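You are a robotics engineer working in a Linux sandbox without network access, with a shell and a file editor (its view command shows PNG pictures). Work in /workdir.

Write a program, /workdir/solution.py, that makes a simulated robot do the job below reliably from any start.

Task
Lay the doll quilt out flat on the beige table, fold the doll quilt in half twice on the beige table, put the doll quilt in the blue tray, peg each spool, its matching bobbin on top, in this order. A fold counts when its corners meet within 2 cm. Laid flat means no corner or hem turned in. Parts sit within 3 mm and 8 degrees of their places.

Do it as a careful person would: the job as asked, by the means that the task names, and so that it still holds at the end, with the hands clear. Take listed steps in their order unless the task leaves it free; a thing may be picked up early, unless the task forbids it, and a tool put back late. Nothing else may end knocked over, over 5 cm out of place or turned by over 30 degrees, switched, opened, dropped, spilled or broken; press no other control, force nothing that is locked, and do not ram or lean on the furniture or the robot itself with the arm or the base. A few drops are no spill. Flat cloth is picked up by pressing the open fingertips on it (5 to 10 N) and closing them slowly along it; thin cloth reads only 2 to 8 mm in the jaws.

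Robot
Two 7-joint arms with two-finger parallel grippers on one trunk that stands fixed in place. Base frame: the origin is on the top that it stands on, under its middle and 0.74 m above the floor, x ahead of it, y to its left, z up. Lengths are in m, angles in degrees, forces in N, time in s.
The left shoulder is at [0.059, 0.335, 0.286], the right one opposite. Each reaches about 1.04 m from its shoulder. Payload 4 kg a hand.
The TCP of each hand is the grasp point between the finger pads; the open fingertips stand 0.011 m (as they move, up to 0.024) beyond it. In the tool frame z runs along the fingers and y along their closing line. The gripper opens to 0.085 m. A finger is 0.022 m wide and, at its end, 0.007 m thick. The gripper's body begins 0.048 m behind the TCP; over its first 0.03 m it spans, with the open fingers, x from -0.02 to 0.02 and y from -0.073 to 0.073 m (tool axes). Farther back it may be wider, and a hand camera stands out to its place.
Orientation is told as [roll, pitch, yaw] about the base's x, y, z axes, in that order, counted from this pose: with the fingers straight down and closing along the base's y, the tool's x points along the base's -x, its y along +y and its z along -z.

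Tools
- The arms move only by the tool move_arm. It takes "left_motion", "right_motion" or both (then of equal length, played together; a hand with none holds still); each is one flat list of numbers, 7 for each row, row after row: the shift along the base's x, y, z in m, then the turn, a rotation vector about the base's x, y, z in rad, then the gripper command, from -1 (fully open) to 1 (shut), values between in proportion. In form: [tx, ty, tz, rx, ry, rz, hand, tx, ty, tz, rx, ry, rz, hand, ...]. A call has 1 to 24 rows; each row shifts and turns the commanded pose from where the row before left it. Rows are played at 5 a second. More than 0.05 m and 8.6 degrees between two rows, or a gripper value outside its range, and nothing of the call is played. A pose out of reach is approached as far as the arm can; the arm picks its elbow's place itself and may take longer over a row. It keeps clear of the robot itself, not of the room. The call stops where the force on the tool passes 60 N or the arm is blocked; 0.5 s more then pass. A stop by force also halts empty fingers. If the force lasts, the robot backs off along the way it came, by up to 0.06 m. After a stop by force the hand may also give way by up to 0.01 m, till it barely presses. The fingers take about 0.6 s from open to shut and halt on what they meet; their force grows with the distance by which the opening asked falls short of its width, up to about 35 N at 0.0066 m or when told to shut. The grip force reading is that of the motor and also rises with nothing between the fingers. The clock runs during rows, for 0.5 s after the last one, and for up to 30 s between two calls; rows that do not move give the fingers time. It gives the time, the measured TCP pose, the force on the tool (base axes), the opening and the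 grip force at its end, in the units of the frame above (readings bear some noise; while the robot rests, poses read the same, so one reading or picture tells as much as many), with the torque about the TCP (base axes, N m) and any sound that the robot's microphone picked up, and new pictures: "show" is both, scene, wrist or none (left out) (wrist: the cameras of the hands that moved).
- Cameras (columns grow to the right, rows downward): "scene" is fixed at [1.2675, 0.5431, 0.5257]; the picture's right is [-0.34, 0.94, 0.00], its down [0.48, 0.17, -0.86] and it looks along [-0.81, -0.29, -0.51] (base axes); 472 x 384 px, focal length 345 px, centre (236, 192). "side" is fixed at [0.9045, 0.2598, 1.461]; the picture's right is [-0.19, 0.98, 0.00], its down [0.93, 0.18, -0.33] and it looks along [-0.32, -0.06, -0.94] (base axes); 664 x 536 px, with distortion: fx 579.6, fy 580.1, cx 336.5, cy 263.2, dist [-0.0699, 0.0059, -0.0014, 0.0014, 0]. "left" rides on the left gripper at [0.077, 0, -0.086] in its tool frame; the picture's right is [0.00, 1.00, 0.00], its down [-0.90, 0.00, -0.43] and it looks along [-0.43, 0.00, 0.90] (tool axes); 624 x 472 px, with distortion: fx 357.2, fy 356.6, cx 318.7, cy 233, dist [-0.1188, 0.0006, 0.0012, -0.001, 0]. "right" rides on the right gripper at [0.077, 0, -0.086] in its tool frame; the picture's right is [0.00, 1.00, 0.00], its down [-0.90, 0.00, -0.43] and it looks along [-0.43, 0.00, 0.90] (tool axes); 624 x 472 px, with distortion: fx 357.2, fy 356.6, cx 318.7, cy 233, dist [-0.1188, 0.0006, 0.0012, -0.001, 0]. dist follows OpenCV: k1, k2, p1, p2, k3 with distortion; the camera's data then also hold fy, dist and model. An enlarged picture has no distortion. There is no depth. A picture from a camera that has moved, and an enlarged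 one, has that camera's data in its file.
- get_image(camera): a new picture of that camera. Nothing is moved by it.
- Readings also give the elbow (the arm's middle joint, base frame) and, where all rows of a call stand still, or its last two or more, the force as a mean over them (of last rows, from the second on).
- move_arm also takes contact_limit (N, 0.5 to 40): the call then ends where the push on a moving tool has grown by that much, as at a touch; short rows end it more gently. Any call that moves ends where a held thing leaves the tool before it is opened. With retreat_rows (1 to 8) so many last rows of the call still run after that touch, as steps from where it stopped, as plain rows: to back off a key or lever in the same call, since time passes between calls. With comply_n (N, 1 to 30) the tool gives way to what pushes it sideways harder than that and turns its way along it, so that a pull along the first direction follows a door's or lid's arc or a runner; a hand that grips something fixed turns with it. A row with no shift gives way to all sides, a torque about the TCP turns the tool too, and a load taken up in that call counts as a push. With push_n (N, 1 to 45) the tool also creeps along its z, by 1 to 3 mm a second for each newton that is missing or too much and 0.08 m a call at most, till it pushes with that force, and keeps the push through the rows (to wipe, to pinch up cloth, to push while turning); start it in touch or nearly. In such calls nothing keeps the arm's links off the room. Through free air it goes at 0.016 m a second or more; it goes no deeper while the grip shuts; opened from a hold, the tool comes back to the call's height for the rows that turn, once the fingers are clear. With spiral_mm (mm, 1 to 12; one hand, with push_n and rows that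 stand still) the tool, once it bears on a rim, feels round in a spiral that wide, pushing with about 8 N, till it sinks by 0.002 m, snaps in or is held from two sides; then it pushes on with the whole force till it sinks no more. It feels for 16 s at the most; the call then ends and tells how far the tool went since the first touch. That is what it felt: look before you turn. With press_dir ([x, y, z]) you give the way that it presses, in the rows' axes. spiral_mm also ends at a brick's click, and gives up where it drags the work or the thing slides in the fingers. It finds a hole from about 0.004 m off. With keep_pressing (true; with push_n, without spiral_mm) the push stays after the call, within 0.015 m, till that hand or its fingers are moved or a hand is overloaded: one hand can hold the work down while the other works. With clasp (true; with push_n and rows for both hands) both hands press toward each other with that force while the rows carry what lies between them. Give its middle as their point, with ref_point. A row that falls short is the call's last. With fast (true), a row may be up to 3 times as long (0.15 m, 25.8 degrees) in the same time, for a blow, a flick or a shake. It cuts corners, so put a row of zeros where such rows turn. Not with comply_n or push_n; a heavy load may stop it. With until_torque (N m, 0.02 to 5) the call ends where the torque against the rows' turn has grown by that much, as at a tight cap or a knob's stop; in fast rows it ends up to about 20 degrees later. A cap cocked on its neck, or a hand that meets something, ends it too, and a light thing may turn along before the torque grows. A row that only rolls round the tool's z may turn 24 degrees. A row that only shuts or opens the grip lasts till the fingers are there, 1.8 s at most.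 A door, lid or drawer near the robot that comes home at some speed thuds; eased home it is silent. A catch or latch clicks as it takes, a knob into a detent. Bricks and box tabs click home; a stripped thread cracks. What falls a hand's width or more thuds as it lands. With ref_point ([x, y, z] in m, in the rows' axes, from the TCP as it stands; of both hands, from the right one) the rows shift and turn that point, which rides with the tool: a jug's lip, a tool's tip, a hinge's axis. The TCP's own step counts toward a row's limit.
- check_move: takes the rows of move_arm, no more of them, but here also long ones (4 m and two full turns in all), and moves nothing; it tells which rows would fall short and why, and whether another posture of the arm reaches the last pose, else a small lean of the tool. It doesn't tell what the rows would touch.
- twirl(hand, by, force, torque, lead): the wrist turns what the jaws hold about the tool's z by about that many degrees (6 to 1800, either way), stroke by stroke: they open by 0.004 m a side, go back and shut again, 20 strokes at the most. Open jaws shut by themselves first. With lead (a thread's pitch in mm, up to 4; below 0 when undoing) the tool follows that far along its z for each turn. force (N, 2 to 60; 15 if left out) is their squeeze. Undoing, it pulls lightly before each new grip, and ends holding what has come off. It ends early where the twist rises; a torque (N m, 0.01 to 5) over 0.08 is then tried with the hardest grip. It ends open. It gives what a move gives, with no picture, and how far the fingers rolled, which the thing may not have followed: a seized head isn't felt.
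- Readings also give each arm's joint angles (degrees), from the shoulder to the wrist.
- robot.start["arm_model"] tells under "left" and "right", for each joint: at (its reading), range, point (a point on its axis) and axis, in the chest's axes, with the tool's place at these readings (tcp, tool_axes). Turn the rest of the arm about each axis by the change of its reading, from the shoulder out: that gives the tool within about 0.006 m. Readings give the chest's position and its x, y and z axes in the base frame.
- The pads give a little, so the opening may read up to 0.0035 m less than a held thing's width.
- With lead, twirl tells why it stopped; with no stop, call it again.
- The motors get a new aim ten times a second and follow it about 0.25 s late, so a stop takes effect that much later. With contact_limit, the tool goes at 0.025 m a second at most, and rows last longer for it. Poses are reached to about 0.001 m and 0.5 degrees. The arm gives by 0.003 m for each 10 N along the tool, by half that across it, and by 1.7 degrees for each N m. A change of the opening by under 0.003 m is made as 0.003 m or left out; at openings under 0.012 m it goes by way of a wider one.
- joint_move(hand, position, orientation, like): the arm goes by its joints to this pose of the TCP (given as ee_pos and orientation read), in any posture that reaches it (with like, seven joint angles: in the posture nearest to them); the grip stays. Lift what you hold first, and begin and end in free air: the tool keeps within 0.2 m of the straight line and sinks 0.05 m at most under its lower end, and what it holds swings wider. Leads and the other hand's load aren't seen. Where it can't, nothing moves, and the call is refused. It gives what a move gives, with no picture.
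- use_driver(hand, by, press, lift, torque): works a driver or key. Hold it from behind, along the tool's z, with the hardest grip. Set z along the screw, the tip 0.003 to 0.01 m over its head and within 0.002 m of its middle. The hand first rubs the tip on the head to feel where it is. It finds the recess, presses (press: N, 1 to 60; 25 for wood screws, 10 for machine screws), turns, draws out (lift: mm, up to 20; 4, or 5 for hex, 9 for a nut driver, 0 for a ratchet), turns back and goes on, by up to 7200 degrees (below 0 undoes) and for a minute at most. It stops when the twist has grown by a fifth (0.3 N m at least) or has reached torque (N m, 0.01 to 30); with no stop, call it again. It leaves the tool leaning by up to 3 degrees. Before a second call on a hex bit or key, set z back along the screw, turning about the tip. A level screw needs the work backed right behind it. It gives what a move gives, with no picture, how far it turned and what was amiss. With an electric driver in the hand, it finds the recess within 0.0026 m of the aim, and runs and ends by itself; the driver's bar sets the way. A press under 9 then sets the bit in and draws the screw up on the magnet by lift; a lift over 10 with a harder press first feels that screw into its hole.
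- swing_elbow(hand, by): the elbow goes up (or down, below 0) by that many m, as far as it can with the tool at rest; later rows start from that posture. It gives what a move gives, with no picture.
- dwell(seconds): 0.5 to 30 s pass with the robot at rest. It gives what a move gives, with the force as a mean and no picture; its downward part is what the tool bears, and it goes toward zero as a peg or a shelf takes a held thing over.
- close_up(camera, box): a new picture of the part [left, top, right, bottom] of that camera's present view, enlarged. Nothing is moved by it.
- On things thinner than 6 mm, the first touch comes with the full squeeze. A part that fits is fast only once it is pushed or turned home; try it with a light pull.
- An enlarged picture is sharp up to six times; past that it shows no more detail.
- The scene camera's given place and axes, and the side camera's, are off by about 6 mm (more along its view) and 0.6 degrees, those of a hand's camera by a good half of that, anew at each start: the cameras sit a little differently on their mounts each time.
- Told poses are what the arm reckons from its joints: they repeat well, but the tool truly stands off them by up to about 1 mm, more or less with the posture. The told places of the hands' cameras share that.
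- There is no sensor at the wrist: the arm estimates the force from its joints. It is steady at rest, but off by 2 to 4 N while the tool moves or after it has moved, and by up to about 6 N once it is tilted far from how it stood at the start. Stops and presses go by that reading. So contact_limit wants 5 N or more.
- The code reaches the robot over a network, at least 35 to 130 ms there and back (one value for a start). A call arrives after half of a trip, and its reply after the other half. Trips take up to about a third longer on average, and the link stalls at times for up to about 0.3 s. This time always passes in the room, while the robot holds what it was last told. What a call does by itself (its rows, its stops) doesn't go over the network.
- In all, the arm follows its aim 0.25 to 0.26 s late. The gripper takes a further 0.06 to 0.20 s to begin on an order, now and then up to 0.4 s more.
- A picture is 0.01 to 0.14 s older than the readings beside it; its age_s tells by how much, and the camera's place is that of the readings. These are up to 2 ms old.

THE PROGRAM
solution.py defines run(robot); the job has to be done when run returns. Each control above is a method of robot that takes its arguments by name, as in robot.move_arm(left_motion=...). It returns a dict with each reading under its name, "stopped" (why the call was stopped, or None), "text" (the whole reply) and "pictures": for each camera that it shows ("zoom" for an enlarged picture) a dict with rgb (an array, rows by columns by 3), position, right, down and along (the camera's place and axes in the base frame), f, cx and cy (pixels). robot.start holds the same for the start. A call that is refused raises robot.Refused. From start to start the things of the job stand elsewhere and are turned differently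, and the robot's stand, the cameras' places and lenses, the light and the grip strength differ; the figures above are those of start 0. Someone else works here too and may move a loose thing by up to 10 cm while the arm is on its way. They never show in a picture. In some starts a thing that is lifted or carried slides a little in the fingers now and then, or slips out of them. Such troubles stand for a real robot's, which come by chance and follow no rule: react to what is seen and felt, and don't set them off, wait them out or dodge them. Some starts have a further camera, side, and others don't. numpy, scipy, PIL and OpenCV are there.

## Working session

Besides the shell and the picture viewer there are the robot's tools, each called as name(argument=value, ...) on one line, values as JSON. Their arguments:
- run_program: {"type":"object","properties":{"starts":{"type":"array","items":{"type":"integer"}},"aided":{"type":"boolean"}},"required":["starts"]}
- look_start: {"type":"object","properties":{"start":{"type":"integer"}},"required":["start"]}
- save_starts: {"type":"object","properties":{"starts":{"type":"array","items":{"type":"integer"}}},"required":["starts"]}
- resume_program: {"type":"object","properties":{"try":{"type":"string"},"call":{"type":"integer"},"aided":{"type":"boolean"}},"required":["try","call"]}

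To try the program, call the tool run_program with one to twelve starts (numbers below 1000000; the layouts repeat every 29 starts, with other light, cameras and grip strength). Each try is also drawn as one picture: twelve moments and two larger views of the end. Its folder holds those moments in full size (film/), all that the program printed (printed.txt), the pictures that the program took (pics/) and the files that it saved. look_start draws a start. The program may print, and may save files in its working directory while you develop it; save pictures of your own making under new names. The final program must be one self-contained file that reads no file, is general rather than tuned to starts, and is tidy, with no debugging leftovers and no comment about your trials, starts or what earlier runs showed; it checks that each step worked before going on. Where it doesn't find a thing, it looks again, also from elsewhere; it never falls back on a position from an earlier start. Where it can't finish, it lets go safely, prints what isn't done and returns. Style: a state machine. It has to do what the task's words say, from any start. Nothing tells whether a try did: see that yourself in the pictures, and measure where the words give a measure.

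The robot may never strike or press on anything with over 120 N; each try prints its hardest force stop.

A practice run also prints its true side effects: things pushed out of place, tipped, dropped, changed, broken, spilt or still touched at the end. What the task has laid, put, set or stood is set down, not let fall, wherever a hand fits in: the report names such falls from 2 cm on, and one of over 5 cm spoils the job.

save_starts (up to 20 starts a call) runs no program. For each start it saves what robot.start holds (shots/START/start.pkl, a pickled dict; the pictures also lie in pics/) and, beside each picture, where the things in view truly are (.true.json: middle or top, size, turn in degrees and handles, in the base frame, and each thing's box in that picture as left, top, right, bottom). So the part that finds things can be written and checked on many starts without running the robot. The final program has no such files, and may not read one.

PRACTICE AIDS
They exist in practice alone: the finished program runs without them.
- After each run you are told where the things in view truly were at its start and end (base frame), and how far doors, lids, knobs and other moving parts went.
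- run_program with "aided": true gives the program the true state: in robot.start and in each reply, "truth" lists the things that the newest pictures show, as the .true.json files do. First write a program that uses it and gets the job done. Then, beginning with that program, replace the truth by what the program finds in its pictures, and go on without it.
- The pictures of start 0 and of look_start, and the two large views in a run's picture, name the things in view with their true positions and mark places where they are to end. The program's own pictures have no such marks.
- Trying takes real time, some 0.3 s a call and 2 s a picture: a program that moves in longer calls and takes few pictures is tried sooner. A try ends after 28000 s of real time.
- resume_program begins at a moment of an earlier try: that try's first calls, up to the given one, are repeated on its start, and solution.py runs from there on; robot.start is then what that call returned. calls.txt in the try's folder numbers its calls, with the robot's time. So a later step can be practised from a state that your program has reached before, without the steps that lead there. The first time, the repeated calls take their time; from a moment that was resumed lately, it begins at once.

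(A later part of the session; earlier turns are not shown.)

View /workdir/runs/087_start123/film.png

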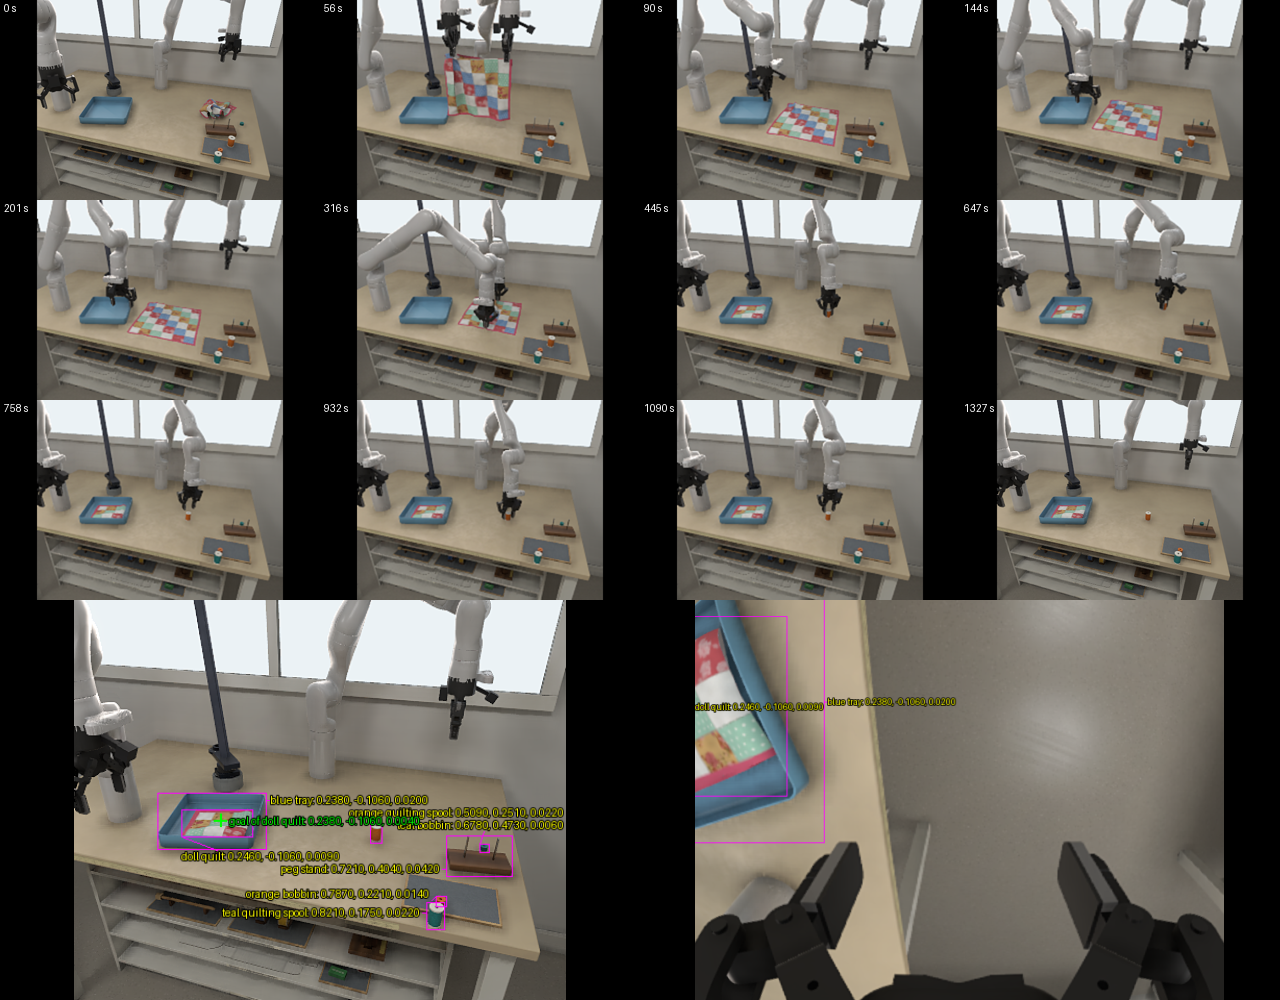

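```bash
cd /workdir; cat src/h_job.py; cat src/g_parts.py
```

```text
# ---------------------------------------------------------------------------- the job

class State(Enum):
    SURVEY = "find everything on the table"
    CLEAR = "clear the work area"
    FLATTEN = "lay the quilt out flat"
    FOLD_ONCE = "fold the quilt in half"
    FOLD_TWICE = "fold the quilt in half again"
    STOW = "put the quilt in the tray"
    CHECK_TRAY = "see that the quilt lies folded in the tray"
    PEG = "peg the spools and bobbins"
    CHECK_PEGS = "see that the spools and bobbins sit on their pegs"
    DONE = "nothing"


TRIES = {State.SURVEY: 12, State.CLEAR: 30, State.FLATTEN: 75, State.FOLD_ONCE: 14, State.FOLD_TWICE: 14,
         State.STOW: 14, State.CHECK_TRAY: 10, State.PEG: 30, State.CHECK_PEGS: 40}
LIFTS = ("spread", "stretch", "quarter turn", "turn over")
PART_KEYS = [(colour, kind) for colour in ("orange", "teal") for kind in ("spool", "bobbin")]
SURVEY_SPOTS = [u * U + v * V for u, v in ((0.67, -0.27), (0.48, -0.22), (0.16, -0.2), (0.66, 0.08), (0.76, -0.36), (0.34, -0.1))]


class Job:
    """The state machine. Each state looks first, does one step and names the next state."""

    def __init__(self, robot):
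        self.robot = robot
        self.arms = Arms(robot)
        self.eyes = Eyes(self.arms)
        self.scene = Scene()
        self.cloth = QuiltHandler(self.arms, self.eyes, self.scene)
        self.parts = PartHandler(self.arms, self.eyes, self.scene)
        self.moves = []

    def run(self, state=State.SURVEY):
        tries = dict(TRIES)
        while state is not State.DONE and tries[state] > 0:
            tries[state] -= 1
            enter(state)  #DBG
            try:
                state = getattr(self, state.name.lower())()
            except (Mishap, self.robot.Refused, ValueError) as mishap:
                print("%s: %s" % (state.value, mishap))
                log('MISHAP', mishap)  #DBG
                self.recover()
                self.withdraw()
        self.withdraw()
        if state is not State.DONE:
            states = list(State)
            print("Not done: " + "; ".join(s.value for s in states[states.index(state):-1]))

    def recover(self):
        """Puts down whatever the hands hold, so that the step can begin afresh."""
        for _ in range(3):
            with suppress(Mishap, self.robot.Refused):
                if self.parts.hold:
                    self.parts.check_grip()
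                    self.parts.set_down(self.parts.free_spot(self.arms.pos(PartHandler.HAND)))
                self.cloth.put_down()
                break
        self.parts.hold = None

    def withdraw(self):
        """Parks both hands, in turns, since either may be in the other's way."""
        for hand in ("right", "left", "right"):
            with suppress(Mishap, self.robot.Refused):
                self.arms.park(hand)

    def missing_parts(self):
        return [key for key in PART_KEYS if key not in self.scene.parts and key not in self.scene.pegged]

    def search(self, spots, enough):
        """Looks down on spot after spot till there is enough, and from the side at spools whose thread doesn't show."""
        self.arms.park("right")
        for spot in spots:
            if enough():
                return
            view = self.eyes.look_down("left", spot, 0.44, TABLE_YAW + 180 if spot @ U > 0.4 else None)
            for part in self.note(view, spot):
                known = any(norm(part.top[:2] - other.top[:2]) < 0.02 for other in self.scene.parts.values())
                if not known and any(kind == part.kind for _, kind in self.missing_parts()):
                    aside = part.top[:2] + 0.12 * unit(SHOULDER["left"][:2] - part.top[:2])
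                    self.note(self.eyes.look_down("left", aside, 0.28), aside)

    def note(self, view, spot):
        """Notes the things that a view shows round a spot; gives the parts whose colour it doesn't show."""
        scene = self.scene
        scene.note_furniture(view)
        quilt = find_quilt([view], spot, scene)
        if quilt is not None and (scene.quilt is None or not len(quilt.hidden)):
            scene.quilt = quilt
        parts = find_parts(view, spot, 0.3)
        for part in parts:
            key = part.colour, part.kind
            doubtful = not part.upright and (key in scene.parts or quilt is not None and quilt.covers(part.top))
            if part.colour and key not in scene.pegged and not doubtful and not (key in scene.parts and scene.parts[key].upright):
                scene.parts[key] = part
                log('part', part, true_top(key))  #DBG
        return [part for part in parts if not part.colour]

    def survey(self):
        scene = self.scene
        self.search(SURVEY_SPOTS, lambda: scene.tray and scene.stand and scene.quilt and not self.missing_parts())
        return State.CLEAR if scene.tray and scene.stand else State.SURVEY

    def swept(self):
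        """Points on all of the table that the quilt lies on or will be drawn over."""
        area, quilt = self.cloth.area, self.scene.quilt
        points = [Rect(area.centre, area.angle, (QUILT_SIDE, 2 * QUILT_SIDE)).grid(0.01)]
        if quilt is not None:
            points += [quilt.outline[::3] + d * U for d in np.linspace(0, (area.centre - quilt.centre) @ U, 30)]
        return cKDTree(np.vstack(points))

    def clear(self):
        self.cloth.area = self.scene.work_area()
        log('area', self.cloth.area.centre @ U, self.cloth.area.centre @ V, self.cloth.area.angle)  #DBG
        self.search(SURVEY_SPOTS, lambda: not self.missing_parts())
        swept = self.swept()
        keys = [key for key, part in self.scene.parts.items() if swept.query(part.top[:2])[0] < 0.028 + HEIGHT[part.kind] / 2]
        if not keys:
            return State.FLATTEN
        spot = self.parts.free_spot(self.scene.parts[keys[0]].top, swept)
        self.parts.pick(keys[0], spot)
        self.parts.set_down(spot)
        return State.CLEAR

    def flatten(self):
        quilt = self.cloth.look()
        if self.moves[-1:] == ["press"] and not self.curled() and quilt.flat and self.cloth.first_fold_pinches(quilt):
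            return State.FOLD_ONCE
        self.cloth.area = self.scene.work_area()
        moves = self.opening_moves(quilt) if quilt.share < 0.6 else self.flattening_moves(quilt)
        for name, move in moves:
            self.moves.append(name)
            if move():
                break
            self.moves[-1] = "no " + name
        return State.FLATTEN

    def since(self, *names):
        """The flattening moves tried since the last one of these names."""
        return list(takewhile(lambda name: name not in names, reversed(self.moves)))

    def curled(self):
        """Whether a corner stood up when they were last pressed. Each turning over makes this a little less strict."""
        return self.cloth.curl > CURL + 0.002 * self.moves.count("turn over")

    def opening_moves(self, quilt):
        """The moves that could open a quilt that lies in several layers, the likeliest first."""
        cloth, lifts = self.cloth, self.since("drape", "tow")
        hems = [edge for edge in quilt.edges if edge.hem > 0.6]
        if (quilt.centre - cloth.area.centre) @ U > 0.2 and self.moves.count("tow") < 3:
            yield "tow", lambda: cloth.tow(quilt)
        if "tow" in self.moves[-2:]:
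            yield "spread", lambda: cloth.spread(quilt, hems)
        if quilt.share > 0.27 or "drape" in self.moves[-1:]:
            narrow = quilt.share < 0.47
            if lifts.count("spread") < 4:
                yield "spread", lambda: cloth.spread(quilt, list(filter(quilt.sticks_out, hems)), lengthwise=narrow)
            if lifts.count("spread") < (2 if narrow else 4):
                yield "spread", lambda: cloth.spread(quilt, hems, lengthwise=narrow)
            if lifts.count("spread") + lifts.count("stretch") < 3 - (quilt.share < 0.4):
                yield "stretch", lambda: cloth.spread(quilt, quilt.edges)
        yield "drape", lambda: cloth.drape(quilt, skip=self.moves.count("drape") // 3 % 3)

    def flattening_moves(self, quilt):
        """The moves that could flatten an open quilt, the gentlest first; those just tried in vain are left out.

        A hem that is turned in comes out as it trails over the table. One that is creased under
        too tightly for that springs open once the quilt is turned over.
        """
        cloth, lying, lifts = self.cloth, self.since(*LIFTS, "drape"), [name for name in self.since("drape") if name in LIFTS]
        smoothed = "smooth" in lying or "no smooth" in lying
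        hems = [edge for edge in quilt.edges if edge.hem > 0.6]
        flap = smoothed and quilt.hem_inside(0.016) > 0.06
        curled = "press" in lying and self.curled()

        def turn_over(trailing):
            ends = [edge for edge in hems if abs(edge.inward @ V) > 0.8 and edge.inward @ trailing > 0]
            return cloth.spread(quilt, ends, turn_over=True) or cloth.spread(quilt, hems, turn_over=True)

        if quilt.lies_out(0.018) and self.moves[-1:] != ["press"] and lying.count("press") < 2:
            yield "press", lambda: cloth.press_corners(quilt)
        if smoothed and quilt.sides_in and lifts.count("quarter turn") < 6:
            sides = [edge for edge in quilt.edges if abs(edge.inward @ U) > 0.8]
            first = not flap and "quarter turn" not in lifts
            yield "quarter turn", lambda: cloth.spread(quilt, sides, turn_over=flap, lengthwise=first)
            yield "quarter turn", lambda: cloth.spread(quilt, sides, turn_over=flap, lengthwise=not first)
        if smoothed and not flap and quilt.share > 0.87 and quilt.tucked(-cloth.drawn):
            yield "turn over", lambda: turn_over(-cloth.drawn)
        if curled or quilt.share > 0.92 and smoothed and quilt.corner_gaps.max() > CORNER_GAP:
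            if lying.count("wipe") < 3 and not curled and quilt.dog_ear_shows:
                yield "wipe", lambda: cloth.wipe_out(quilt)
            if quilt.is_hem.mean() > 0.88 and not flap:
                yield "turn over", lambda: turn_over(-quilt.dog_ear[1])
        if self.moves[-1:] != ["turn over"] and lying.count("smooth") < np.searchsorted([0.68, 0.88, 0.92], quilt.share):
            yield "smooth", lambda: cloth.smooth(quilt)
        if len(lifts) < 14:
            yield "spread", lambda: cloth.spread(quilt, hems, turn_over=flap)
            yield "spread", lambda: cloth.spread(quilt, quilt.edges)
        yield "drape", lambda: cloth.drape(quilt, skip=self.moves.count("drape") // 3 % 3)

    def seen_quilt(self):
        """The quilt as it lies now, looked at again unless it was left alone since the last look."""
        return self.scene.quilt if self.cloth.untouched else self.cloth.look()

    def fold_once(self):
        self.moves = []
        quilt = self.seen_quilt()
        if not (quilt.flat and self.cloth.first_fold_pinches(quilt)):
            return State.FLATTEN
        self.cloth.fold_once(quilt)
        return State.FOLD_TWICE

    def fold_twice(self):
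        quilt = self.cloth.look()
        if not quilt.folded(1):
            return State.FLATTEN
        if not self.cloth.lined_up(quilt):
            self.cloth.line_up(quilt)
            return State.FOLD_TWICE
        self.cloth.fold_twice(quilt)
        return State.STOW

    def stow(self):
        self.scene.note_furniture(self.eyes.look_down("right", self.scene.tray.centre + 0.07 * U, 0.42, TABLE_YAW + 180))
        quilt = self.cloth.look()
        if not quilt.folded(2):
            return State.FLATTEN
        if not self.cloth.lined_up(quilt):
            self.cloth.line_up(quilt)
            return State.STOW
        self.cloth.stow(quilt)
        return State.CHECK_TRAY

    def check_tray(self):
        self.arms.park("right")
        view = self.eyes.look_down("left", self.scene.tray.centre + 0.04 * V, 0.4)
        self.scene.note_furniture(view)
        quilt = self.scene.quilt = find_quilt([view], self.scene.tray.centre, self.scene)
        show(quilt)  #DBG
        inside = quilt is not None and self.scene.tray.distance(quilt.outline).max() < -0.008
        log('inside', quilt and self.scene.tray.distance(quilt.outline).max().round(3), quilt and quilt.folded(2, slack=0.005))  #DBG
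        if PAR.get('noredo'): return State.PEG  #DBG
        return State.PEG if inside and quilt.folded(2, slack=0.005) else State.FLATTEN

    def peg(self):
        scene, parts = self.scene, self.parts
        key = next(key for key in PART_KEYS if key not in scene.pegged)
        self.search(SURVEY_SPOTS, lambda: key in scene.parts)
        if key not in scene.parts:
            raise Mishap("the %s %s doesn't show" % key)
        if not scene.parts[key].upright:
            parts.stand_up(key, parts.free_spot(self.cloth.area.centre))
            return State.PEG
        index = PART_KEYS.index(key) // 2
        parts.pick(key, peg_places(scene.stand)[index])
        if parts.hold.part.upright and parts.peg(index):
            scene.pegged[key] = index
        else:
            parts.set_down(parts.free_spot(self.cloth.area.centre + 0.1 * U))
        return State.CHECK_PEGS

    def check_pegs(self):
        """Looks at the pile that was last added to, and at both once they are complete."""
        pegged = self.scene.pegged
        keys = [key for key in pegged if key[1] == "bobbin"] if len(pegged) == len(PART_KEYS) else list(pegged)[-1:]
        for key in keys:
            if not self.parts.seated(key, pegged[key]):
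                print("the %s %s doesn't sit on its peg" % key)
                del pegged[key]
        return State.DONE if len(pegged) == len(PART_KEYS) else State.PEG


def run(robot):
    Job(robot).run()


# ---------------------------------------------------------------------------- handling spools and bobbins

@dataclass
class Hold:
    """A part in the hand: its top's middle in the tool frame, and the lean at which it was taken."""
    part: Part
    offset: np.ndarray
    lean: float

    def tcp(self, top, yaw):
        return top - tool_axes(yaw, leaning(yaw, self.lean)) @ self.offset


class PartHandler:
    """Picks, sets down and pegs spools and bobbins with the left hand, the one that reaches them."""

    HAND = "left"
    CLEAR_HEIGHT = 0.145
    JAW_ROOM = 0.016

    def __init__(self, arms, eyes, scene):
        self.arms, self.eyes, self.scene = arms, eyes, scene
        self.hold = None

    def choose_pose(self, tcp_for, gap, poses, without=None):
        """Of (yaw, lean) pairs, the one in reach that best keeps clear of other things."""
        points = self.scene.obstacles(without)
        points = points[np.linalg.norm(points[:, :2] - tcp_for(*poses[0])[:2], axis=1) < 0.25]
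        ranked = []
        for yaw, lean in poses:
            p, tilt = tcp_for(yaw, lean), leaning(yaw, lean)
            if all(in_reach(self.HAND, q, yaw, tilt) for q in (p, at(p, self.CLEAR_HEIGHT))):
                room = clearance(p, tool_axes(yaw, tilt), gap, points)
                effort = abs(lean) + 0.1 * abs(wrap(yaw - easy_yaw(self.HAND, p)))
                ranked.append((effort - 6000 * min(room, 0.003) - 2000 * min(room, 0.009), yaw, lean, room))
        if not ranked:
            raise Mishap("a place is out of the hand's reach")
        log('pose', np.round(min(ranked), 3))  #DBG
        return min(ranked)[1:3]

    def yaws(self, xy):
        return easy_yaw(self.HAND, xy) + np.arange(-120, 121, 10)

    def locate(self, key):
        """Finds a part afresh from two sides, which also gives its height."""
        part = self.scene.parts.pop(key)
        sideways = across(along(easy_yaw(self.HAND, part.top)))
        sightings = []
        for side in (-1, 1):
            view = self.eyes.look_down(self.HAND, part.top[:2] + side * 0.045 * sideways, 0.25)
            seen = [p for p in find_parts(view, part.top, 0.14) if p.kind == part.kind
                    and (p.colour == part.colour or p.colour is None and norm(p.top[:2] - part.top[:2]) < 0.02)]
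            if seen:
                part = min(seen, key=lambda p: norm(p.top - part.top) + 0.03 * (not p.upright))
                part.colour = key[0]
                sightings.append((view, part))
        self.scene.note_furniture(view)
        if len(sightings) < 2:
            raise Mishap("the %s %s isn't where it was" % key)
        top, miss = triangulate([(view, p.top) for view, p in sightings])
        log('locate', key, top.round(4), round(miss, 4), [p.lies_along for _, p in sightings], true_top(key))  #DBG
        askew = [p for _, p in sightings if not p.upright]
        grounds = [z for rect, z in ((self.scene.board, BOARD_TOP), (self.scene.stand, STAND_TOP))
                   if rect is not None and rect.distance(top) < 0.008] + [0.0]
        if askew:
            part = Part(part.kind, part.colour, at(top, askew[0].top[2]), askew[0].lies_along)
        else:
            ground = min(grounds, key=lambda z: abs(top[2] - HEIGHT[part.kind] - z))
            if miss > 0.002:
                raise Mishap("the %s %s moved" % key)
            part.top = at(top, ground + HEIGHT[part.kind])
        self.scene.parts[key] = part
        return part

    @staticmethod
    def grasp_point(part, yaw, lean):
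        """The TCP that puts the pads on a part's middle, the fingertips just off what it stands on."""
        axes = tool_axes(yaw, leaning(yaw, lean))
        ground = max(part.top[2] - HEIGHT[part.kind], 0.0) if part.upright else 0.0
        if part.kind == "spool" and part.upright:
            return at(part.top, ground + 0.028) - 0.005 * axes[:, 2]
        lowest = axes @ [-0.011, 0, tip_reach(0.03)]
        return at(part.top[:2] + 0.011 * (1 - lean / 50) * along(yaw), ground + 0.0015) - lowest

    def pick(self, key, goal, poses=None):
        """Takes hold of a part, leaning the hand at least as much as it will have to at the goal."""
        arms, hand = self.arms, self.HAND
        part = self.locate(key)
        widths = {yaw: 2 * RADIUS[part.kind] for yaw in self.yaws(part.top)}
        if part.kind == "spool" and not part.upright:
            widths = {part.lies_along + turn: HEIGHT["spool"] if turn % 180 else 2 * RADIUS["spool"] for turn in (0, 90, 180, 270)}
        least = norm(reaching_tilt(hand, at(goal + 0.02 * unit(goal - SHOULDER[hand][:2]), self.CLEAR_HEIGHT)))
        poses = poses(part) if poses else [(yaw, lean) for yaw in widths for lean in range(0, 46, 5) if lean >= least]
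        yaw, lean = self.choose_pose(lambda *pose: self.grasp_point(part, *pose), max(widths.values()) + self.JAW_ROOM, poses, key)
        gap = widths.get(yaw, 2 * RADIUS[part.kind]) + self.JAW_ROOM
        pose = dict(yaw=yaw, tilt=leaning(yaw, lean))
        p = self.grasp_point(part, yaw, lean)
        arms.travel(hand, at(p, part.top[2] + 0.045), height=self.CLEAR_HEIGHT, gap=gap, **pose)
        if part.upright:
            top, share = fit_face(self.eyes.look(hand), part.top, (RADIUS[part.kind], HOLE_RADIUS), 0.004)
            log('pregrasp', (top - part.top).round(4), round(share, 2))  #DBG
            if share < 0.55:
                raise Mishap("the %s %s isn't under the hand" % key)
            part.top = top
            p = self.grasp_point(part, yaw, lean)
        arms.go(hand, dict(p=at(p, part.top[2] + 0.03), **pose))
        if arms.go(hand, dict(p=p), step=0.005, contact_limit=6):
            log('touched', arms.pos(hand) - p)  #DBG
            if arms.pos(hand)[2] > p[2] + 0.009:
                raise Mishap("a finger came down on something beside the %s %s" % key)
            arms.go(hand, dict(p=arms.pos(hand) + [0, 0, 0.003]))
        arms.set_gap([hand], 0.0)
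        self.hold = Hold(part, arms.axes(hand).T @ (part.top - arms.pos(hand)) * [1, 0, 1], lean)
        log('closed', arms.gap(hand), (arms.pos(hand) - p).round(4), self.hold.offset.round(4))  #DBG
        del self.scene.parts[key]
        self.check_grip()
        return yaw

    def check_grip(self):
        if self.arms.gap(self.HAND) < HEIGHT["bobbin"] - 0.004:
            part, self.hold = self.hold.part, None
            raise Mishap("the %s %s isn't in the hand" % (part.colour, part.kind))

    def carry(self, p, yaw):
        """Takes the held part to a pose, no higher than the things on the way ask for."""
        arms, hand = self.arms, self.HAND
        here, points = arms.pos(hand), self.scene.obstacles()
        way = Rect((here + p)[:2] / 2, heading(p - here), (norm((p - here)[:2]), 0.0))
        height = points[way.distance(points) < 0.075, 2].max(initial=0.0) + 0.055
        ways = [dict(p=at(here, max(height, here[2]))), dict(p=at(p, max(height, p[2])), yaw=yaw, tilt=leaning(yaw, self.hold.lean))]
        stopped = arms.go(hand, *ways, dict(p=p), step=0.035, may_stop=True)
        self.check_grip()
        if stopped:
            raise Mishap(arms.read["stopped"])

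    def lower(self, z, force=6):
        """Sinks till the hand or what it holds touches."""
        self.arms.go(self.HAND, dict(p=at(self.arms.pos(self.HAND), z)), step=0.005, contact_limit=force)
        self.check_grip()

    def let_go(self):
        arms, hand = self.arms, self.HAND
        arms.set_gap([hand], arms.gap(hand) + self.JAW_ROOM)
        self.hold = None
        arms.go(hand, dict(p=at(arms.pos(hand), self.CLEAR_HEIGHT)), step=0.03)

    def ground(self, xy):
        board = self.scene.board
        return BOARD_TOP if board is not None and board.distance(xy) < 0 else 0.0

    def free_spot(self, near, keep_off=None):
        """The level spot nearest to this one with room for the hand round it, well in from the table's edges."""
        scene = self.scene
        spots = View.grid(SHOULDER[self.HAND], 0.8, 0.0, 0.01).reshape(-1, 3)[:, :2]
        reach = np.linalg.norm(spots - SHOULDER[self.HAND][:2], axis=1)
        spots = spots[on_table(spots, 0.06) & (spots @ V < 0.12) & (reach > 0.36) & (reach < 0.78)]
        for rect, inside in ((scene.board, -0.025), (scene.tray, -1.0)):
            if rect is not None:
                spots = spots[(rect.distance(spots) > 0.035) | (rect.distance(spots) < inside)]
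        if scene.quilt is not None:
            spots = spots[~scene.quilt.covers(spots)]
        points = scene.obstacles()
        room = cKDTree(points[points[:, 2] > BOARD_TOP, :2]).query(spots)[0]
        if keep_off is not None:
            room = np.minimum(room, keep_off.query(spots)[0] - 0.015)
        return spots[(np.linalg.norm(spots - near[:2], axis=1) - 30 * np.minimum(room, 0.055)).argmin()]

    def set_down(self, xy, yaws=None):
        """Puts the held part down the way up that it was taken."""
        hold, part = self.hold, self.hold.part
        top = at(xy, self.ground(xy) + (HEIGHT[part.kind] if part.upright else part.top[2]))
        poses = [(yaw, hold.lean) for yaw in (self.yaws(xy) if yaws is None else yaws)]
        yaw, _ = self.choose_pose(lambda yaw, _: hold.tcp(top, yaw), self.arms.gap(self.HAND) + self.JAW_ROOM, poses)
        self.carry(hold.tcp(top, yaw) + [0, 0, 0.02], yaw)
        self.lower(hold.tcp(top, yaw)[2] - 0.012)
        self.let_go()
        self.scene.parts[part.colour, part.kind] = Part(part.kind, part.colour, top, part.lies_along)

    def stand_up(self, key, xy):
        """Takes a part that lies or leans to a clear spot, and there turns it upright if it still lies."""
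        arms, hand = self.arms, self.HAND
        sideways = easy_yaw(hand, xy) + 90
        yaw = self.pick(key, xy)
        self.set_down(xy, sideways + yaw - self.hold.part.lies_along + np.array([0, 180]) if self.hold.part.lies_along is not None else None)
        if self.locate(key).upright:
            return
        yaw = self.pick(key, xy, lambda part: [(part.lies_along + turn, 55) for turn in (0, 180)])
        part, lean = self.hold.part, -35 if key[1] == "spool" else 0
        middle = arms.axes(hand).T @ (at(part.top, RADIUS[part.kind]) - arms.pos(hand))
        low = at(xy, HEIGHT[part.kind] / 2) - tool_axes(yaw, leaning(yaw, lean)) @ middle
        arms.go(hand, dict(p=at(arms.pos(hand), 0.07)), dict(p=at(low, 0.07), yaw=yaw, tilt=leaning(yaw, lean)),
                dict(p=low + [0, 0, 0.018]), step=0.03)
        self.lower(low[2] - 0.006)
        self.let_go()
        self.scene.parts[key] = Part(part.kind, part.colour, at(xy, HEIGHT[part.kind]))

    def see_hold(self, view):
        """Measures where the part sits in the fingers; tells whether it shows upright there."""
        hold = self.hold
        expected = view.tcp + view.tool @ hold.offset
        top, share = fit_face(view, expected, (RADIUS[hold.part.kind], HOLE_RADIUS), 0.005, 0.009)
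        log('hold', (top - expected).round(4), round(share, 2))  #DBG
        if abs(top[2] - expected[2]) < 0.004:
            top[2] = expected[2]
        if share > 0.4:
            hold.offset = view.tool.T @ (top - view.tcp)
        return share > 0.4

    def peg_yaw(self, index, seat):
        """The yaw that reaches a peg with the hand well clear of the other one."""
        hold, places = self.hold, peg_places(self.scene.stand)
        other = Part("spool", None, at(places[1 - index], PEG_TOP)).body()

        def merit(yaw):
            tilt = leaning(yaw, hold.lean)
            room = clearance(hold.tcp(at(places[index], seat), yaw), tool_axes(yaw, tilt),
                             2 * RADIUS[hold.part.kind] + self.JAW_ROOM, other)
            return (all(in_reach(self.HAND, hold.tcp(at(places[index], z), yaw), yaw, tilt) for z in (seat, 0.15)),
                    8000 * min(room, 0.015) - abs(wrap(yaw - easy_yaw(self.HAND, places[index]))))

        yaw = max(self.yaws(places[index]), key=merit)
        return yaw if merit(yaw)[0] else None

    def sight_peg(self, index, yaw):
        """Holds the part above a peg so that the camera sees both; gives the peg's place or None."""
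        hold, place = self.hold, peg_places(self.scene.stand)[index]
        axes = tool_axes(yaw, leaning(yaw, hold.lean))
        sight = axes @ Rotation.from_euler("y", -min(hold.lean + 4, 18), degrees=True).apply([0, 0, 1])
        z = hold.tcp(at(place, PEG_TOP + HEIGHT[hold.part.kind] + 0.016), yaw)[2]
        camera = axes @ CAMERA_IN_TOOL
        self.carry(at(place, PEG_TOP) - sight * (z + camera[2] - PEG_TOP) / -sight[2] - camera, yaw)
        view = self.eyes.look(self.HAND)
        if hold.part.kind == "spool":
            return find_peg_tip(view, place)
        top, share = fit_face(view, at(place, SEAT["spool"]), (RADIUS["spool"],), 0.009)
        log('spool rim', top.round(4), round(share, 2))  #DBG
        return top[:2] if share > 0.7 else None

    def peg(self, index):
        """Threads the held part onto a peg and lets go once it is all the way down; tells whether it went."""
        arms, hand, hold = self.arms, self.HAND, self.hold
        kind = hold.part.kind
        for _ in range(4):
            yaw = self.peg_yaw(index, SEAT[kind])
            if yaw is None:
                break
            pose = dict(yaw=yaw, tilt=leaning(yaw, hold.lean))
            tip = self.sight_peg(index, yaw)
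            if tip is None:
                self.carry(at(arms.pos(hand)[:2] + 0.03 * along(yaw), 0.24), yaw)
                self.scene.note_furniture(self.eyes.look(hand))
                continue
            if not self.see_hold(self.eyes.last):
                break
            over = hold.tcp(at(tip, PEG_TOP + HEIGHT[kind] + 0.005), yaw)
            arms.go(hand, dict(p=over + [0, 0, 0.008], **pose), step=0.03)
            arms.go(hand, dict(p=over, **pose))
            log('over', (arms.pos(hand) - over).round(4), true_over(self, hold.part))  #DBG
            down = hold.tcp(at(tip, SEAT[kind]), yaw)[2]
            self.lower(down - 0.006)
            log('pegged', kind, round(arms.pos(hand)[2] - down, 4), arms.read['left_ft_force'])  #DBG
            if arms.pos(hand)[2] > down + 0.006:
                self.lower(down - 0.004, force=9)
                log('pushed', kind, round(arms.pos(hand)[2] - down, 4), arms.read['left_ft_force'])  #DBG
            if arms.pos(hand)[2] > down + 0.006:
                p0 = arms.pos(hand)  #DBG
                arms.play({hand: [[0, 0, 0, 0, 0, 0, 1]]}, may_stop=True, push_n=8, spiral_mm=7, press_dir=[0, 0, -1])
                log('spiral', (arms.pos(hand) - p0).round(4), round(arms.pos(hand)[2] - down, 4), true_over(self, hold.part), arms.read['stopped'])  #DBG
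                self.check_grip()
            if arms.pos(hand)[2] < down + 0.006:
                self.let_go()
                return True
            arms.go(hand, dict(p=at(arms.pos(hand), over[2] + 0.01)), step=0.02)
        return False

    def seated(self, key, index):
        """Whether a part shows as the topmost one on a peg, at the height that it has there."""
        colour, kind = key
        for side in (-1, 1, 0):
            spot = peg_places(self.scene.stand)[index] + 0.05 * side * across(along(self.scene.stand.angle))
            view = self.eyes.look_down(self.HAND, spot, 0.27)
            self.scene.note_furniture(view)
            top, share = fit_face(view, at(peg_places(self.scene.stand)[index], SEAT[kind]), (RADIUS[kind],), 0.007)
            log('seated', key, (top[:2] - peg_places(self.scene.stand)[index]).round(4), round(share, 2), part_colour(view, kind, top))  #DBG
            if share > 0.6 and part_colour(view, kind, top) in (colour, None):
                return True
        return False
```

```bash
cd /workdir; cat src/e_scene.py; ls runs/087_start123/pics | tail -n +1 | awk 'NR%2==0' | tr '\n' ' ' | head -c 3000
```

```text
# ---------------------------------------------------------------------------- the scene

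class Scene:
    """Where things were last seen."""

    def __init__(self):
        self.tray = self.stand = self.board = self.quilt = None
        self.parts = {}
        self.pegged = {}
        self.seen_from = {}

    def note_furniture(self, view):
        """Takes over the places that a view shows, where things have moved or it shows them better."""
        for name, find in (("tray", find_tray), ("stand", find_stand), ("board", find_board)):
            old, new = getattr(self, name), find(view)
            if new is None:
                continue
            distance = norm(view.origin - at(new.centre, 0.0))
            if old is not None:
                new.angle = old.angle + (new.angle - old.angle + 90) % 180 - 90
            if old is None or distance < self.seen_from[name] + 0.02 or norm(new.centre - old.centre) > 0.015:
                log(name, new.centre.round(4), new.angle, true_rect(dict(tray='blue tray', stand='peg stand', board='')[name]))  #DBG
                setattr(self, name, new)
                self.seen_from[name] = distance

    def shows_things(self, view, points, rgb):
        """Which of these points on the table have the stand, the board or the tray before them."""
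        covered = np.zeros(len(points), bool)
        for rect, top in ((self.stand, STAND_TOP), (self.board, BOARD_TOP), (self.tray, TRAY_RIM)):
            if rect is not None:
                raised = view.origin + (points - view.origin) * (1 - top / view.origin[2])
                within = np.minimum(rect.distance(points), rect.distance(raised)) < 0.01
                if rect is self.tray:
                    blue, hue = within & tray_blue(rgb), hsv(rgb)[0]
                    if blue.any():
                        blue &= hue < np.percentile(hue[blue], 30) + PATCH_HUE_GAP
                    within &= blue | (rect.distance(raised) > -0.012)
                covered |= within
        return covered

    def obstacles(self, without=None, cloth=True):
        """Points on everything that a hand has to keep clear of."""
        points = [part.body() for key, part in self.parts.items() if key != without]
        if self.tray is not None:
            points.append([at(xy, z) for xy in self.tray.rim(0.006) for z in (TRAY_RIM, TRAY_RIM / 2)])
        if self.board is not None:
            rim = Rect(self.board.centre, self.board.angle, np.add(BOARD_SIZE, 0.012))
            points.append([at(xy, BOARD_TOP - 0.002) for xy in rim.grid(0.006)])
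        if self.stand is not None:
            points.append([at(xy, STAND_TOP) for xy in self.stand.grid(0.006)])
            for index, xy in enumerate(peg_places(self.stand)):
                points.append([at(xy, z) for z in np.arange(PEG_TOP + 0.004, 0, -0.005)])
                if index in self.pegged.values():
                    points.append(Part("spool", None, at(xy, PEG_TOP - 0.006)).body())
        if cloth and self.quilt is not None:
            points.append([at(xy, 0.015) for xy in self.quilt.outline[::3]])
        return np.vstack([np.zeros((0, 3))] + [np.reshape(p, (-1, 3)) for p in points])

    def work_area(self):
        """A free square of the quilt's size on the table, as near as may be to where both hands reach best."""
        best = (SHOULDER["left"][:2] + SHOULDER["right"][:2]) / 2 + 0.38 * U - 0.14 * V
        fixed = np.vstack([rect.rim(0.01) for rect in (self.tray, self.stand, self.board) if rect is not None])

        def cost(area):
            room = Rect(area.centre, area.angle, (QUILT_SIDE, QUILT_SIDE + 0.06)).distance(fixed).min()
            return norm(area.centre - best) + 0.003 * abs(area.angle - TABLE_YAW) - 2 * min(room, 0.035) - 6 * min(room, 0.01)

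        return min((Rect(best + u * U + v * V, TABLE_YAW + turn, (QUILT_SIDE, QUILT_SIDE))
                    for u in np.arange(-0.06, 0.081, 0.005) for v in np.arange(-0.04, 0.161, 0.02)
                    for turn in (0, -10, 10, -20, 20)), key=cost)
000_left.png 000_right.png 000_scene.png 000_side.png 004_left.png 006_left.png 009_left.png 012_left.png 014_left.png 022_left.png 026_right.png 028_left.png 029_right.png 049_right.png 051_left.png 053_right.png 063_right.png 066_right.png 069_left.png 070_right.png 080_right.png 082_left.png 083_right.png 092_left.png 093_right.png 095_left.png 096_right.png 1000_left.png 1005_left.png 1007_left.png 1009_left.png 1011_left.png 1013_left.png 1015_left.png 1017_left.png 1019_left.png 1025_left.png 1027_left.png 1029_left.png 1034_left.png 1036_left.png 1038_left.png 1040_left.png 1042_left.png 1044_left.png 1046_left.png 1048_left.png 104_left.png 1054_left.png 1056_left.png 1058_left.png 105_right.png 1064_left.png 1066_left.png 1068_left.png 1070_left.png 1072_left.png 1074_left.png 1076_left.png 1078_left.png 1084_left.png 1086_left.png 1088_left.png 1093_left.png 1095_left.png 1097_left.png 1099_left.png 109_right.png 1101_left.png 1103_left.png 1105_left.png 1107_left.png 1113_left.png 1115_left.png 1117_left.png 1123_left.png 1125_left.png 1127_left.png 1129_left.png 112_left.png 1131_left.png 1133_left.png 1135_left.png 1137_left.png 113_right.png 1143_left.png 1145_left.png 1147_left.png 1152_left.png 1154_left.png 1156_left.png 1158_left.png 1160_left.png 1162_left.png 1164_left.png 1166_left.png 122_right.png 125_right.png 127_left.png 128_right.png 136_left.png 137_right.png 139_left.png 140_right.png 148_left.png 149_right.png 153_right.png 155_left.png 156_right.png 174_right.png 176_right.png 178_left.png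 179_right.png 188_right.png 190_right.png 193_left.png 194_right.png 201_left.png 202_right.png 205_left.png 206_right.png 213_left.png 214_right.png 218_right.png 220_left.png 221_right.png 233_right.png 236_right.png 242_right.png 244_right.png 253_right.png 255_right.png 257_right.png 264_right.png 266_right.png 278_left.png 280_left.png 283_left.png 285_left.png 290_left.png 292_left.png 294_left.png 296_left.png 298_left.png 300_left.png 302_left.png 304_left.png 311_left.png 313_left.png 315_left.png 320_left.png 322_left.png 324_left.png 326_left.png 328_left.png 331_left.png 333_left.png 335_left.png 341_left.png 343_left.png 345_left.png 350_left.png 352_left.png 355_left.png 357_left.png 359_left.png 361_left.png 363_left.png 365_left.png 371_left.png 373_left.png 375_left.png 381_left.png 383_left.png 385_left.png 387_left.png 389_left.png 391_left.png 393_left.png 395_left.png 401_left.png 403_left.png 405_left.png 411_left.png 413_left.png 415_left.png 417_left.png 419_left.png 421_left.png 423_left.png 425_left.png 431_left.png 433_left.png 435_left.png 441_left.png 443_left.png 445_left.png 447_left.png 449_left.png 451_left.png 453_left.png 455_left.png 461_left.png 463_left.png 465_left.png 471_left.png 473_left.png 475_left.png 477_left.png 479_left.png 481_left.png 483_left.png 485_left.png 491_left.png 493_left.png 495_left.png 500_left.png 502_left.png 505_left.png 507_left.png 509_left.png 511_left.png 513_le
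```

```bash
cd /workdir; cat src/c_things.py; python3 - <<'E'
from PIL import Image, ImageDraw
names=['004_left','006_left','009_left','012_left','278_left','280_left','283_left','285_left','290_left','292_left','294_left','296_left']
W,H=468,354
m=Image.new('RGB',(W*4,H*3))
for i,n in enumerate(names):
    im=Image.open(f'runs/087_start123/pics/{n}.png').convert('RGB').resize((W,H))
    ImageDraw.Draw(im).text((5,5),n,fill='red')
    m.paste(im,(i%4*W,i//4*H))
m.save('/tmp/m.png')
E
```

```text
# ---------------------------------------------------------------------------- rigid things

TRAY_SIZE, TRAY_RIM = (0.245, 0.245), 0.04
BOARD_SIZE, BOARD_TOP = (0.19, 0.11), 0.008
STAND_SIZE, STAND_TOP = (0.14, 0.07), 0.021
PEG_OFFSET, PEG_TOP, PEG_CHAMFER = 0.034, 0.083, 0.002
RADIUS = {"spool": 0.0139, "bobbin": 0.0099}
HEIGHT = {"spool": 0.044, "bobbin": 0.012}
SEAT = {"spool": STAND_TOP + HEIGHT["spool"], "bobbin": STAND_TOP + sum(HEIGHT.values())}
HOLE_RADIUS = 0.0034
HUE = {"teal": 178.0, "orange": 22.0}


@dataclass
class Part:
    """A spool or bobbin. top is the middle of its upper face, or of its ridge if it is askew."""
    kind: str
    colour: str
    top: np.ndarray
    lies_along: float = None

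    @property
    def upright(self):
        return self.lies_along is None

    def body(self):
        """Points on its surface."""
        ring = np.array([along(a) for a in range(0, 360, 30)]) * RADIUS[self.kind]
        if not self.upright and self.kind == "spool":
            ring = Rect(np.zeros(2), self.lies_along, (HEIGHT["spool"], 2 * RADIUS["spool"])).grid(0.007)
        return np.array([at(self.top[:2] + r, z) for r in ring for z in np.arange(self.top[2], 0, -0.006)])


def thread_masks(rgb):
    h, s, v = hsv(rgb)
    return {"teal": (abs(h - HUE["teal"]) < 17) & (s > 0.42) & (v > 0.15),
            "orange": (abs(h - HUE["orange"]) < 8) & (s > 0.68) & (v > 0.35)}


def tray_blue(rgb):
    h, s, _ = hsv(rgb)
    return (abs(h - 200) < 12) & (s > 0.2)


def find_tray(view):
    plan = view.overview(TRAY_RIM)
    blue = morph(tray_blue(plan.rgb) & plan.seen, cv2.MORPH_OPEN, 1)
    labels, count = ndimage.label(morph(blue, cv2.MORPH_CLOSE, 2))
    if not count:
        return None
    blue = ndimage.binary_fill_holes(labels == 1 + np.bincount(labels.ravel())[1:].argmax())
    return fit_rect(plan, blue, TRAY_SIZE, 0.45)


def find_stand(view):
    plan = view.overview(STAND_TOP)
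    h, s, v = hsv(plan.rgb)
    return fit_rect(plan, (abs(h - 21) < 10) & (s > 0.3) & (s < 0.7) & (v < 0.85), STAND_SIZE, 0.55)


def find_board(view):
    plan = view.overview(BOARD_TOP)
    h, s, v = hsv(plan.rgb)
    felt = ((abs(h - 215) < 50) | (s < 0.06)) & (s < 0.3) & (v < 0.85) & on_table(plan.points)
    return fit_rect(plan, felt, BOARD_SIZE, 0.6)


def peg_places(stand):
    return [stand.centre + side * PEG_OFFSET * along(stand.angle) for side in (-1, 1)]


def find_peg_tip(view, near):
    """The bright tip of a bare peg, seen against the brown stand."""
    plan = view.plan(near, 0.012, PEG_TOP - PEG_CHAMFER, 0.0002)
    blue = cv2.GaussianBlur(plan.rgb[..., 2], (0, 0), 1.5)
    labels, count = ndimage.label(blue > np.median(blue) + 32)
    for label in range(1, count + 1):
        rows, columns = np.nonzero(labels == label)
        middle, radius = cv2.minEnclosingCircle(np.c_[columns, rows].astype(np.float32))
        if 0.0018 < radius * plan.step < 0.0034 and len(rows) > 1.8 * radius**2:
            return plan.xy(middle)
    return None


def fit_face(view, guess, radii, spread, rise=0.0):
    """Fits level, concentric circles to the edges in the picture.

    Their middle is sought within spread of the guess, and within rise of its height. Gives the
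    middle and the share of the outer circle along which there is an edge.
    """
    rays = np.array([at(along(a), 0) for a in range(0, 360, 10)])
    width = max(0.0004, norm(guess - view.origin) / view.focal[0])
    inner, outer = (np.concatenate([rays * (r + side * width) for r in radii]) for side in (-1, 1))

    def edges(middles):
        a, b = (view.colours(middles[..., None, :] + ring) for ring in (inner, outer))
        return np.linalg.norm(a - b, axis=-1) / (a.max(-1) + b.max(-1) + 30)

    for step, half, up in ((0.0006, spread, rise), (0.00015, 0.00075, min(rise, 0.0015))):
        heights = guess[2] + np.linspace(-up, up, 2 * int(up / step / 3) + 1)
        middles = np.concatenate([View.grid(view.slide(guess, z), half, z, step).reshape(-1, 3) for z in heights])
        guess = middles[np.sqrt(edges(middles)).mean(-1).argmax()]
    return guess, float((edges(guess)[:len(rays)] > 0.07).mean())


def face_colours(view, kind, top):
    return view.colours(top + np.array([at(along(a), 0) * r * RADIUS[kind] for a in range(0, 360, 20) for r in (0.6, 0.7)]))


def part_colour(view, kind, top):
    """The colour of a bobbin's face or of a spool's thread, or None where it doesn't show."""
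    if kind == "bobbin":
        h, s, v = hsv(np.median(face_colours(view, kind, top), 0))
        return next((name for name, hue in HUE.items() if abs(wrap(h - hue)) < 14 and s > 0.17 and v > 0.4), None)
    facing = heading(view.origin - top)
    side = np.array([top + at(0.0125 * along(facing + a), -depth)
                     for a in range(-40, 41, 20) for depth in np.arange(0.012, 0.04, 0.003)])
    shares = {name: (mask & view.sees(side)).mean() for name, mask in thread_masks(view.colours(side)).items()}
    name = max(shares, key=shares.get)
    return name if shares[name] > 0.2 else None


def find_upright(view, kind, near, half, z):
    """Parts of one kind whose upper face, a plain disc with a dark hole, is at about height z."""
    plan = view.plan(near, half, z, 0.001 if half > 0.05 else 0.0005)
    light = plan.rgb.max(2) + 10
    dark = 1 - (cv2.GaussianBlur(light, (0, 0), 0.0016 / plan.step) / cv2.GaussianBlur(light, (0, 0), 0.0045 / plan.step))
    spots = (dark > 0.1) & (dark == cv2.dilate(dark, disc(0.005 / plan.step))) & plan.seen
    parts = []
    for spot in plan.points[spots & on_table(plan.points, -0.02)]:
        face = face_colours(view, kind, spot)
        usual = np.median(face, 0)
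        _, s, v = hsv(usual)
        fits = (s < 0.17 and v > 0.7) if kind == "spool" else part_colour(view, kind, spot)
        if not fits or np.percentile(np.linalg.norm(face - usual, axis=1), 85) > 0.13 * norm(usual):
            continue
        top, share = fit_face(view, spot, (RADIUS[kind], HOLE_RADIUS), 0.0012, 0.012)
        top = view.slide(top, z)
        if share > 0.7:
            parts.append(Part(kind, part_colour(view, kind, top), top))
    return parts


def find_askew(view, near, half, upright):
    """Patches of thread colour that no upright part accounts for: parts that lie or lean."""
    plan = view.plan(near, half, 0.014, 0.001)
    parts = []
    for colour, mask in thread_masks(plan.rgb).items():
        mask = morph(morph(mask & plan.seen, cv2.MORPH_CLOSE, 2), cv2.MORPH_OPEN, 3)
        labels, count = ndimage.label(ndimage.binary_fill_holes(mask & on_table(plan.points, -0.02)))
        for label in range(1, count + 1):
            points = plan.points[labels == label]
            middle, size, angle = cv2.minAreaRect(points[:, :2].astype(np.float32) * 1000)
            middle, length, width = np.array(middle) / 1000, max(size) / 1000, min(size) / 1000
            angle += 90 * (size[1] > size[0])
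            shadows = [view.slide(p.top - [0, 0, drop * HEIGHT[p.kind]], 0.014)[:2]
                       for p in upright for drop in (0, 0.5, 1)]
            if (any(norm(middle - s) < 0.016 for s in shadows) or len(points) * 1e-6 < 0.65 * length * width
                    or not view.sees(View.grid(middle, 0.03, 0.014, 0.03)).all()):
                continue
            if 0.031 < length < 0.046 and 0.021 < width < 0.032:
                parts.append(Part("spool", colour, at(middle, 2 * RADIUS["spool"]), angle))
            elif 0.016 < length < 0.029 and 0.009 < width < 0.024:
                parts.append(Part("bobbin", colour, at(middle, 0.018), angle + 90))
    return parts


def find_parts(view, near, half):
    upright = [part for kind in RADIUS for part in find_upright(view, kind, near, half, HEIGHT[kind] + BOARD_TOP / 2)]
    return upright + find_askew(view, near, half, upright)
```

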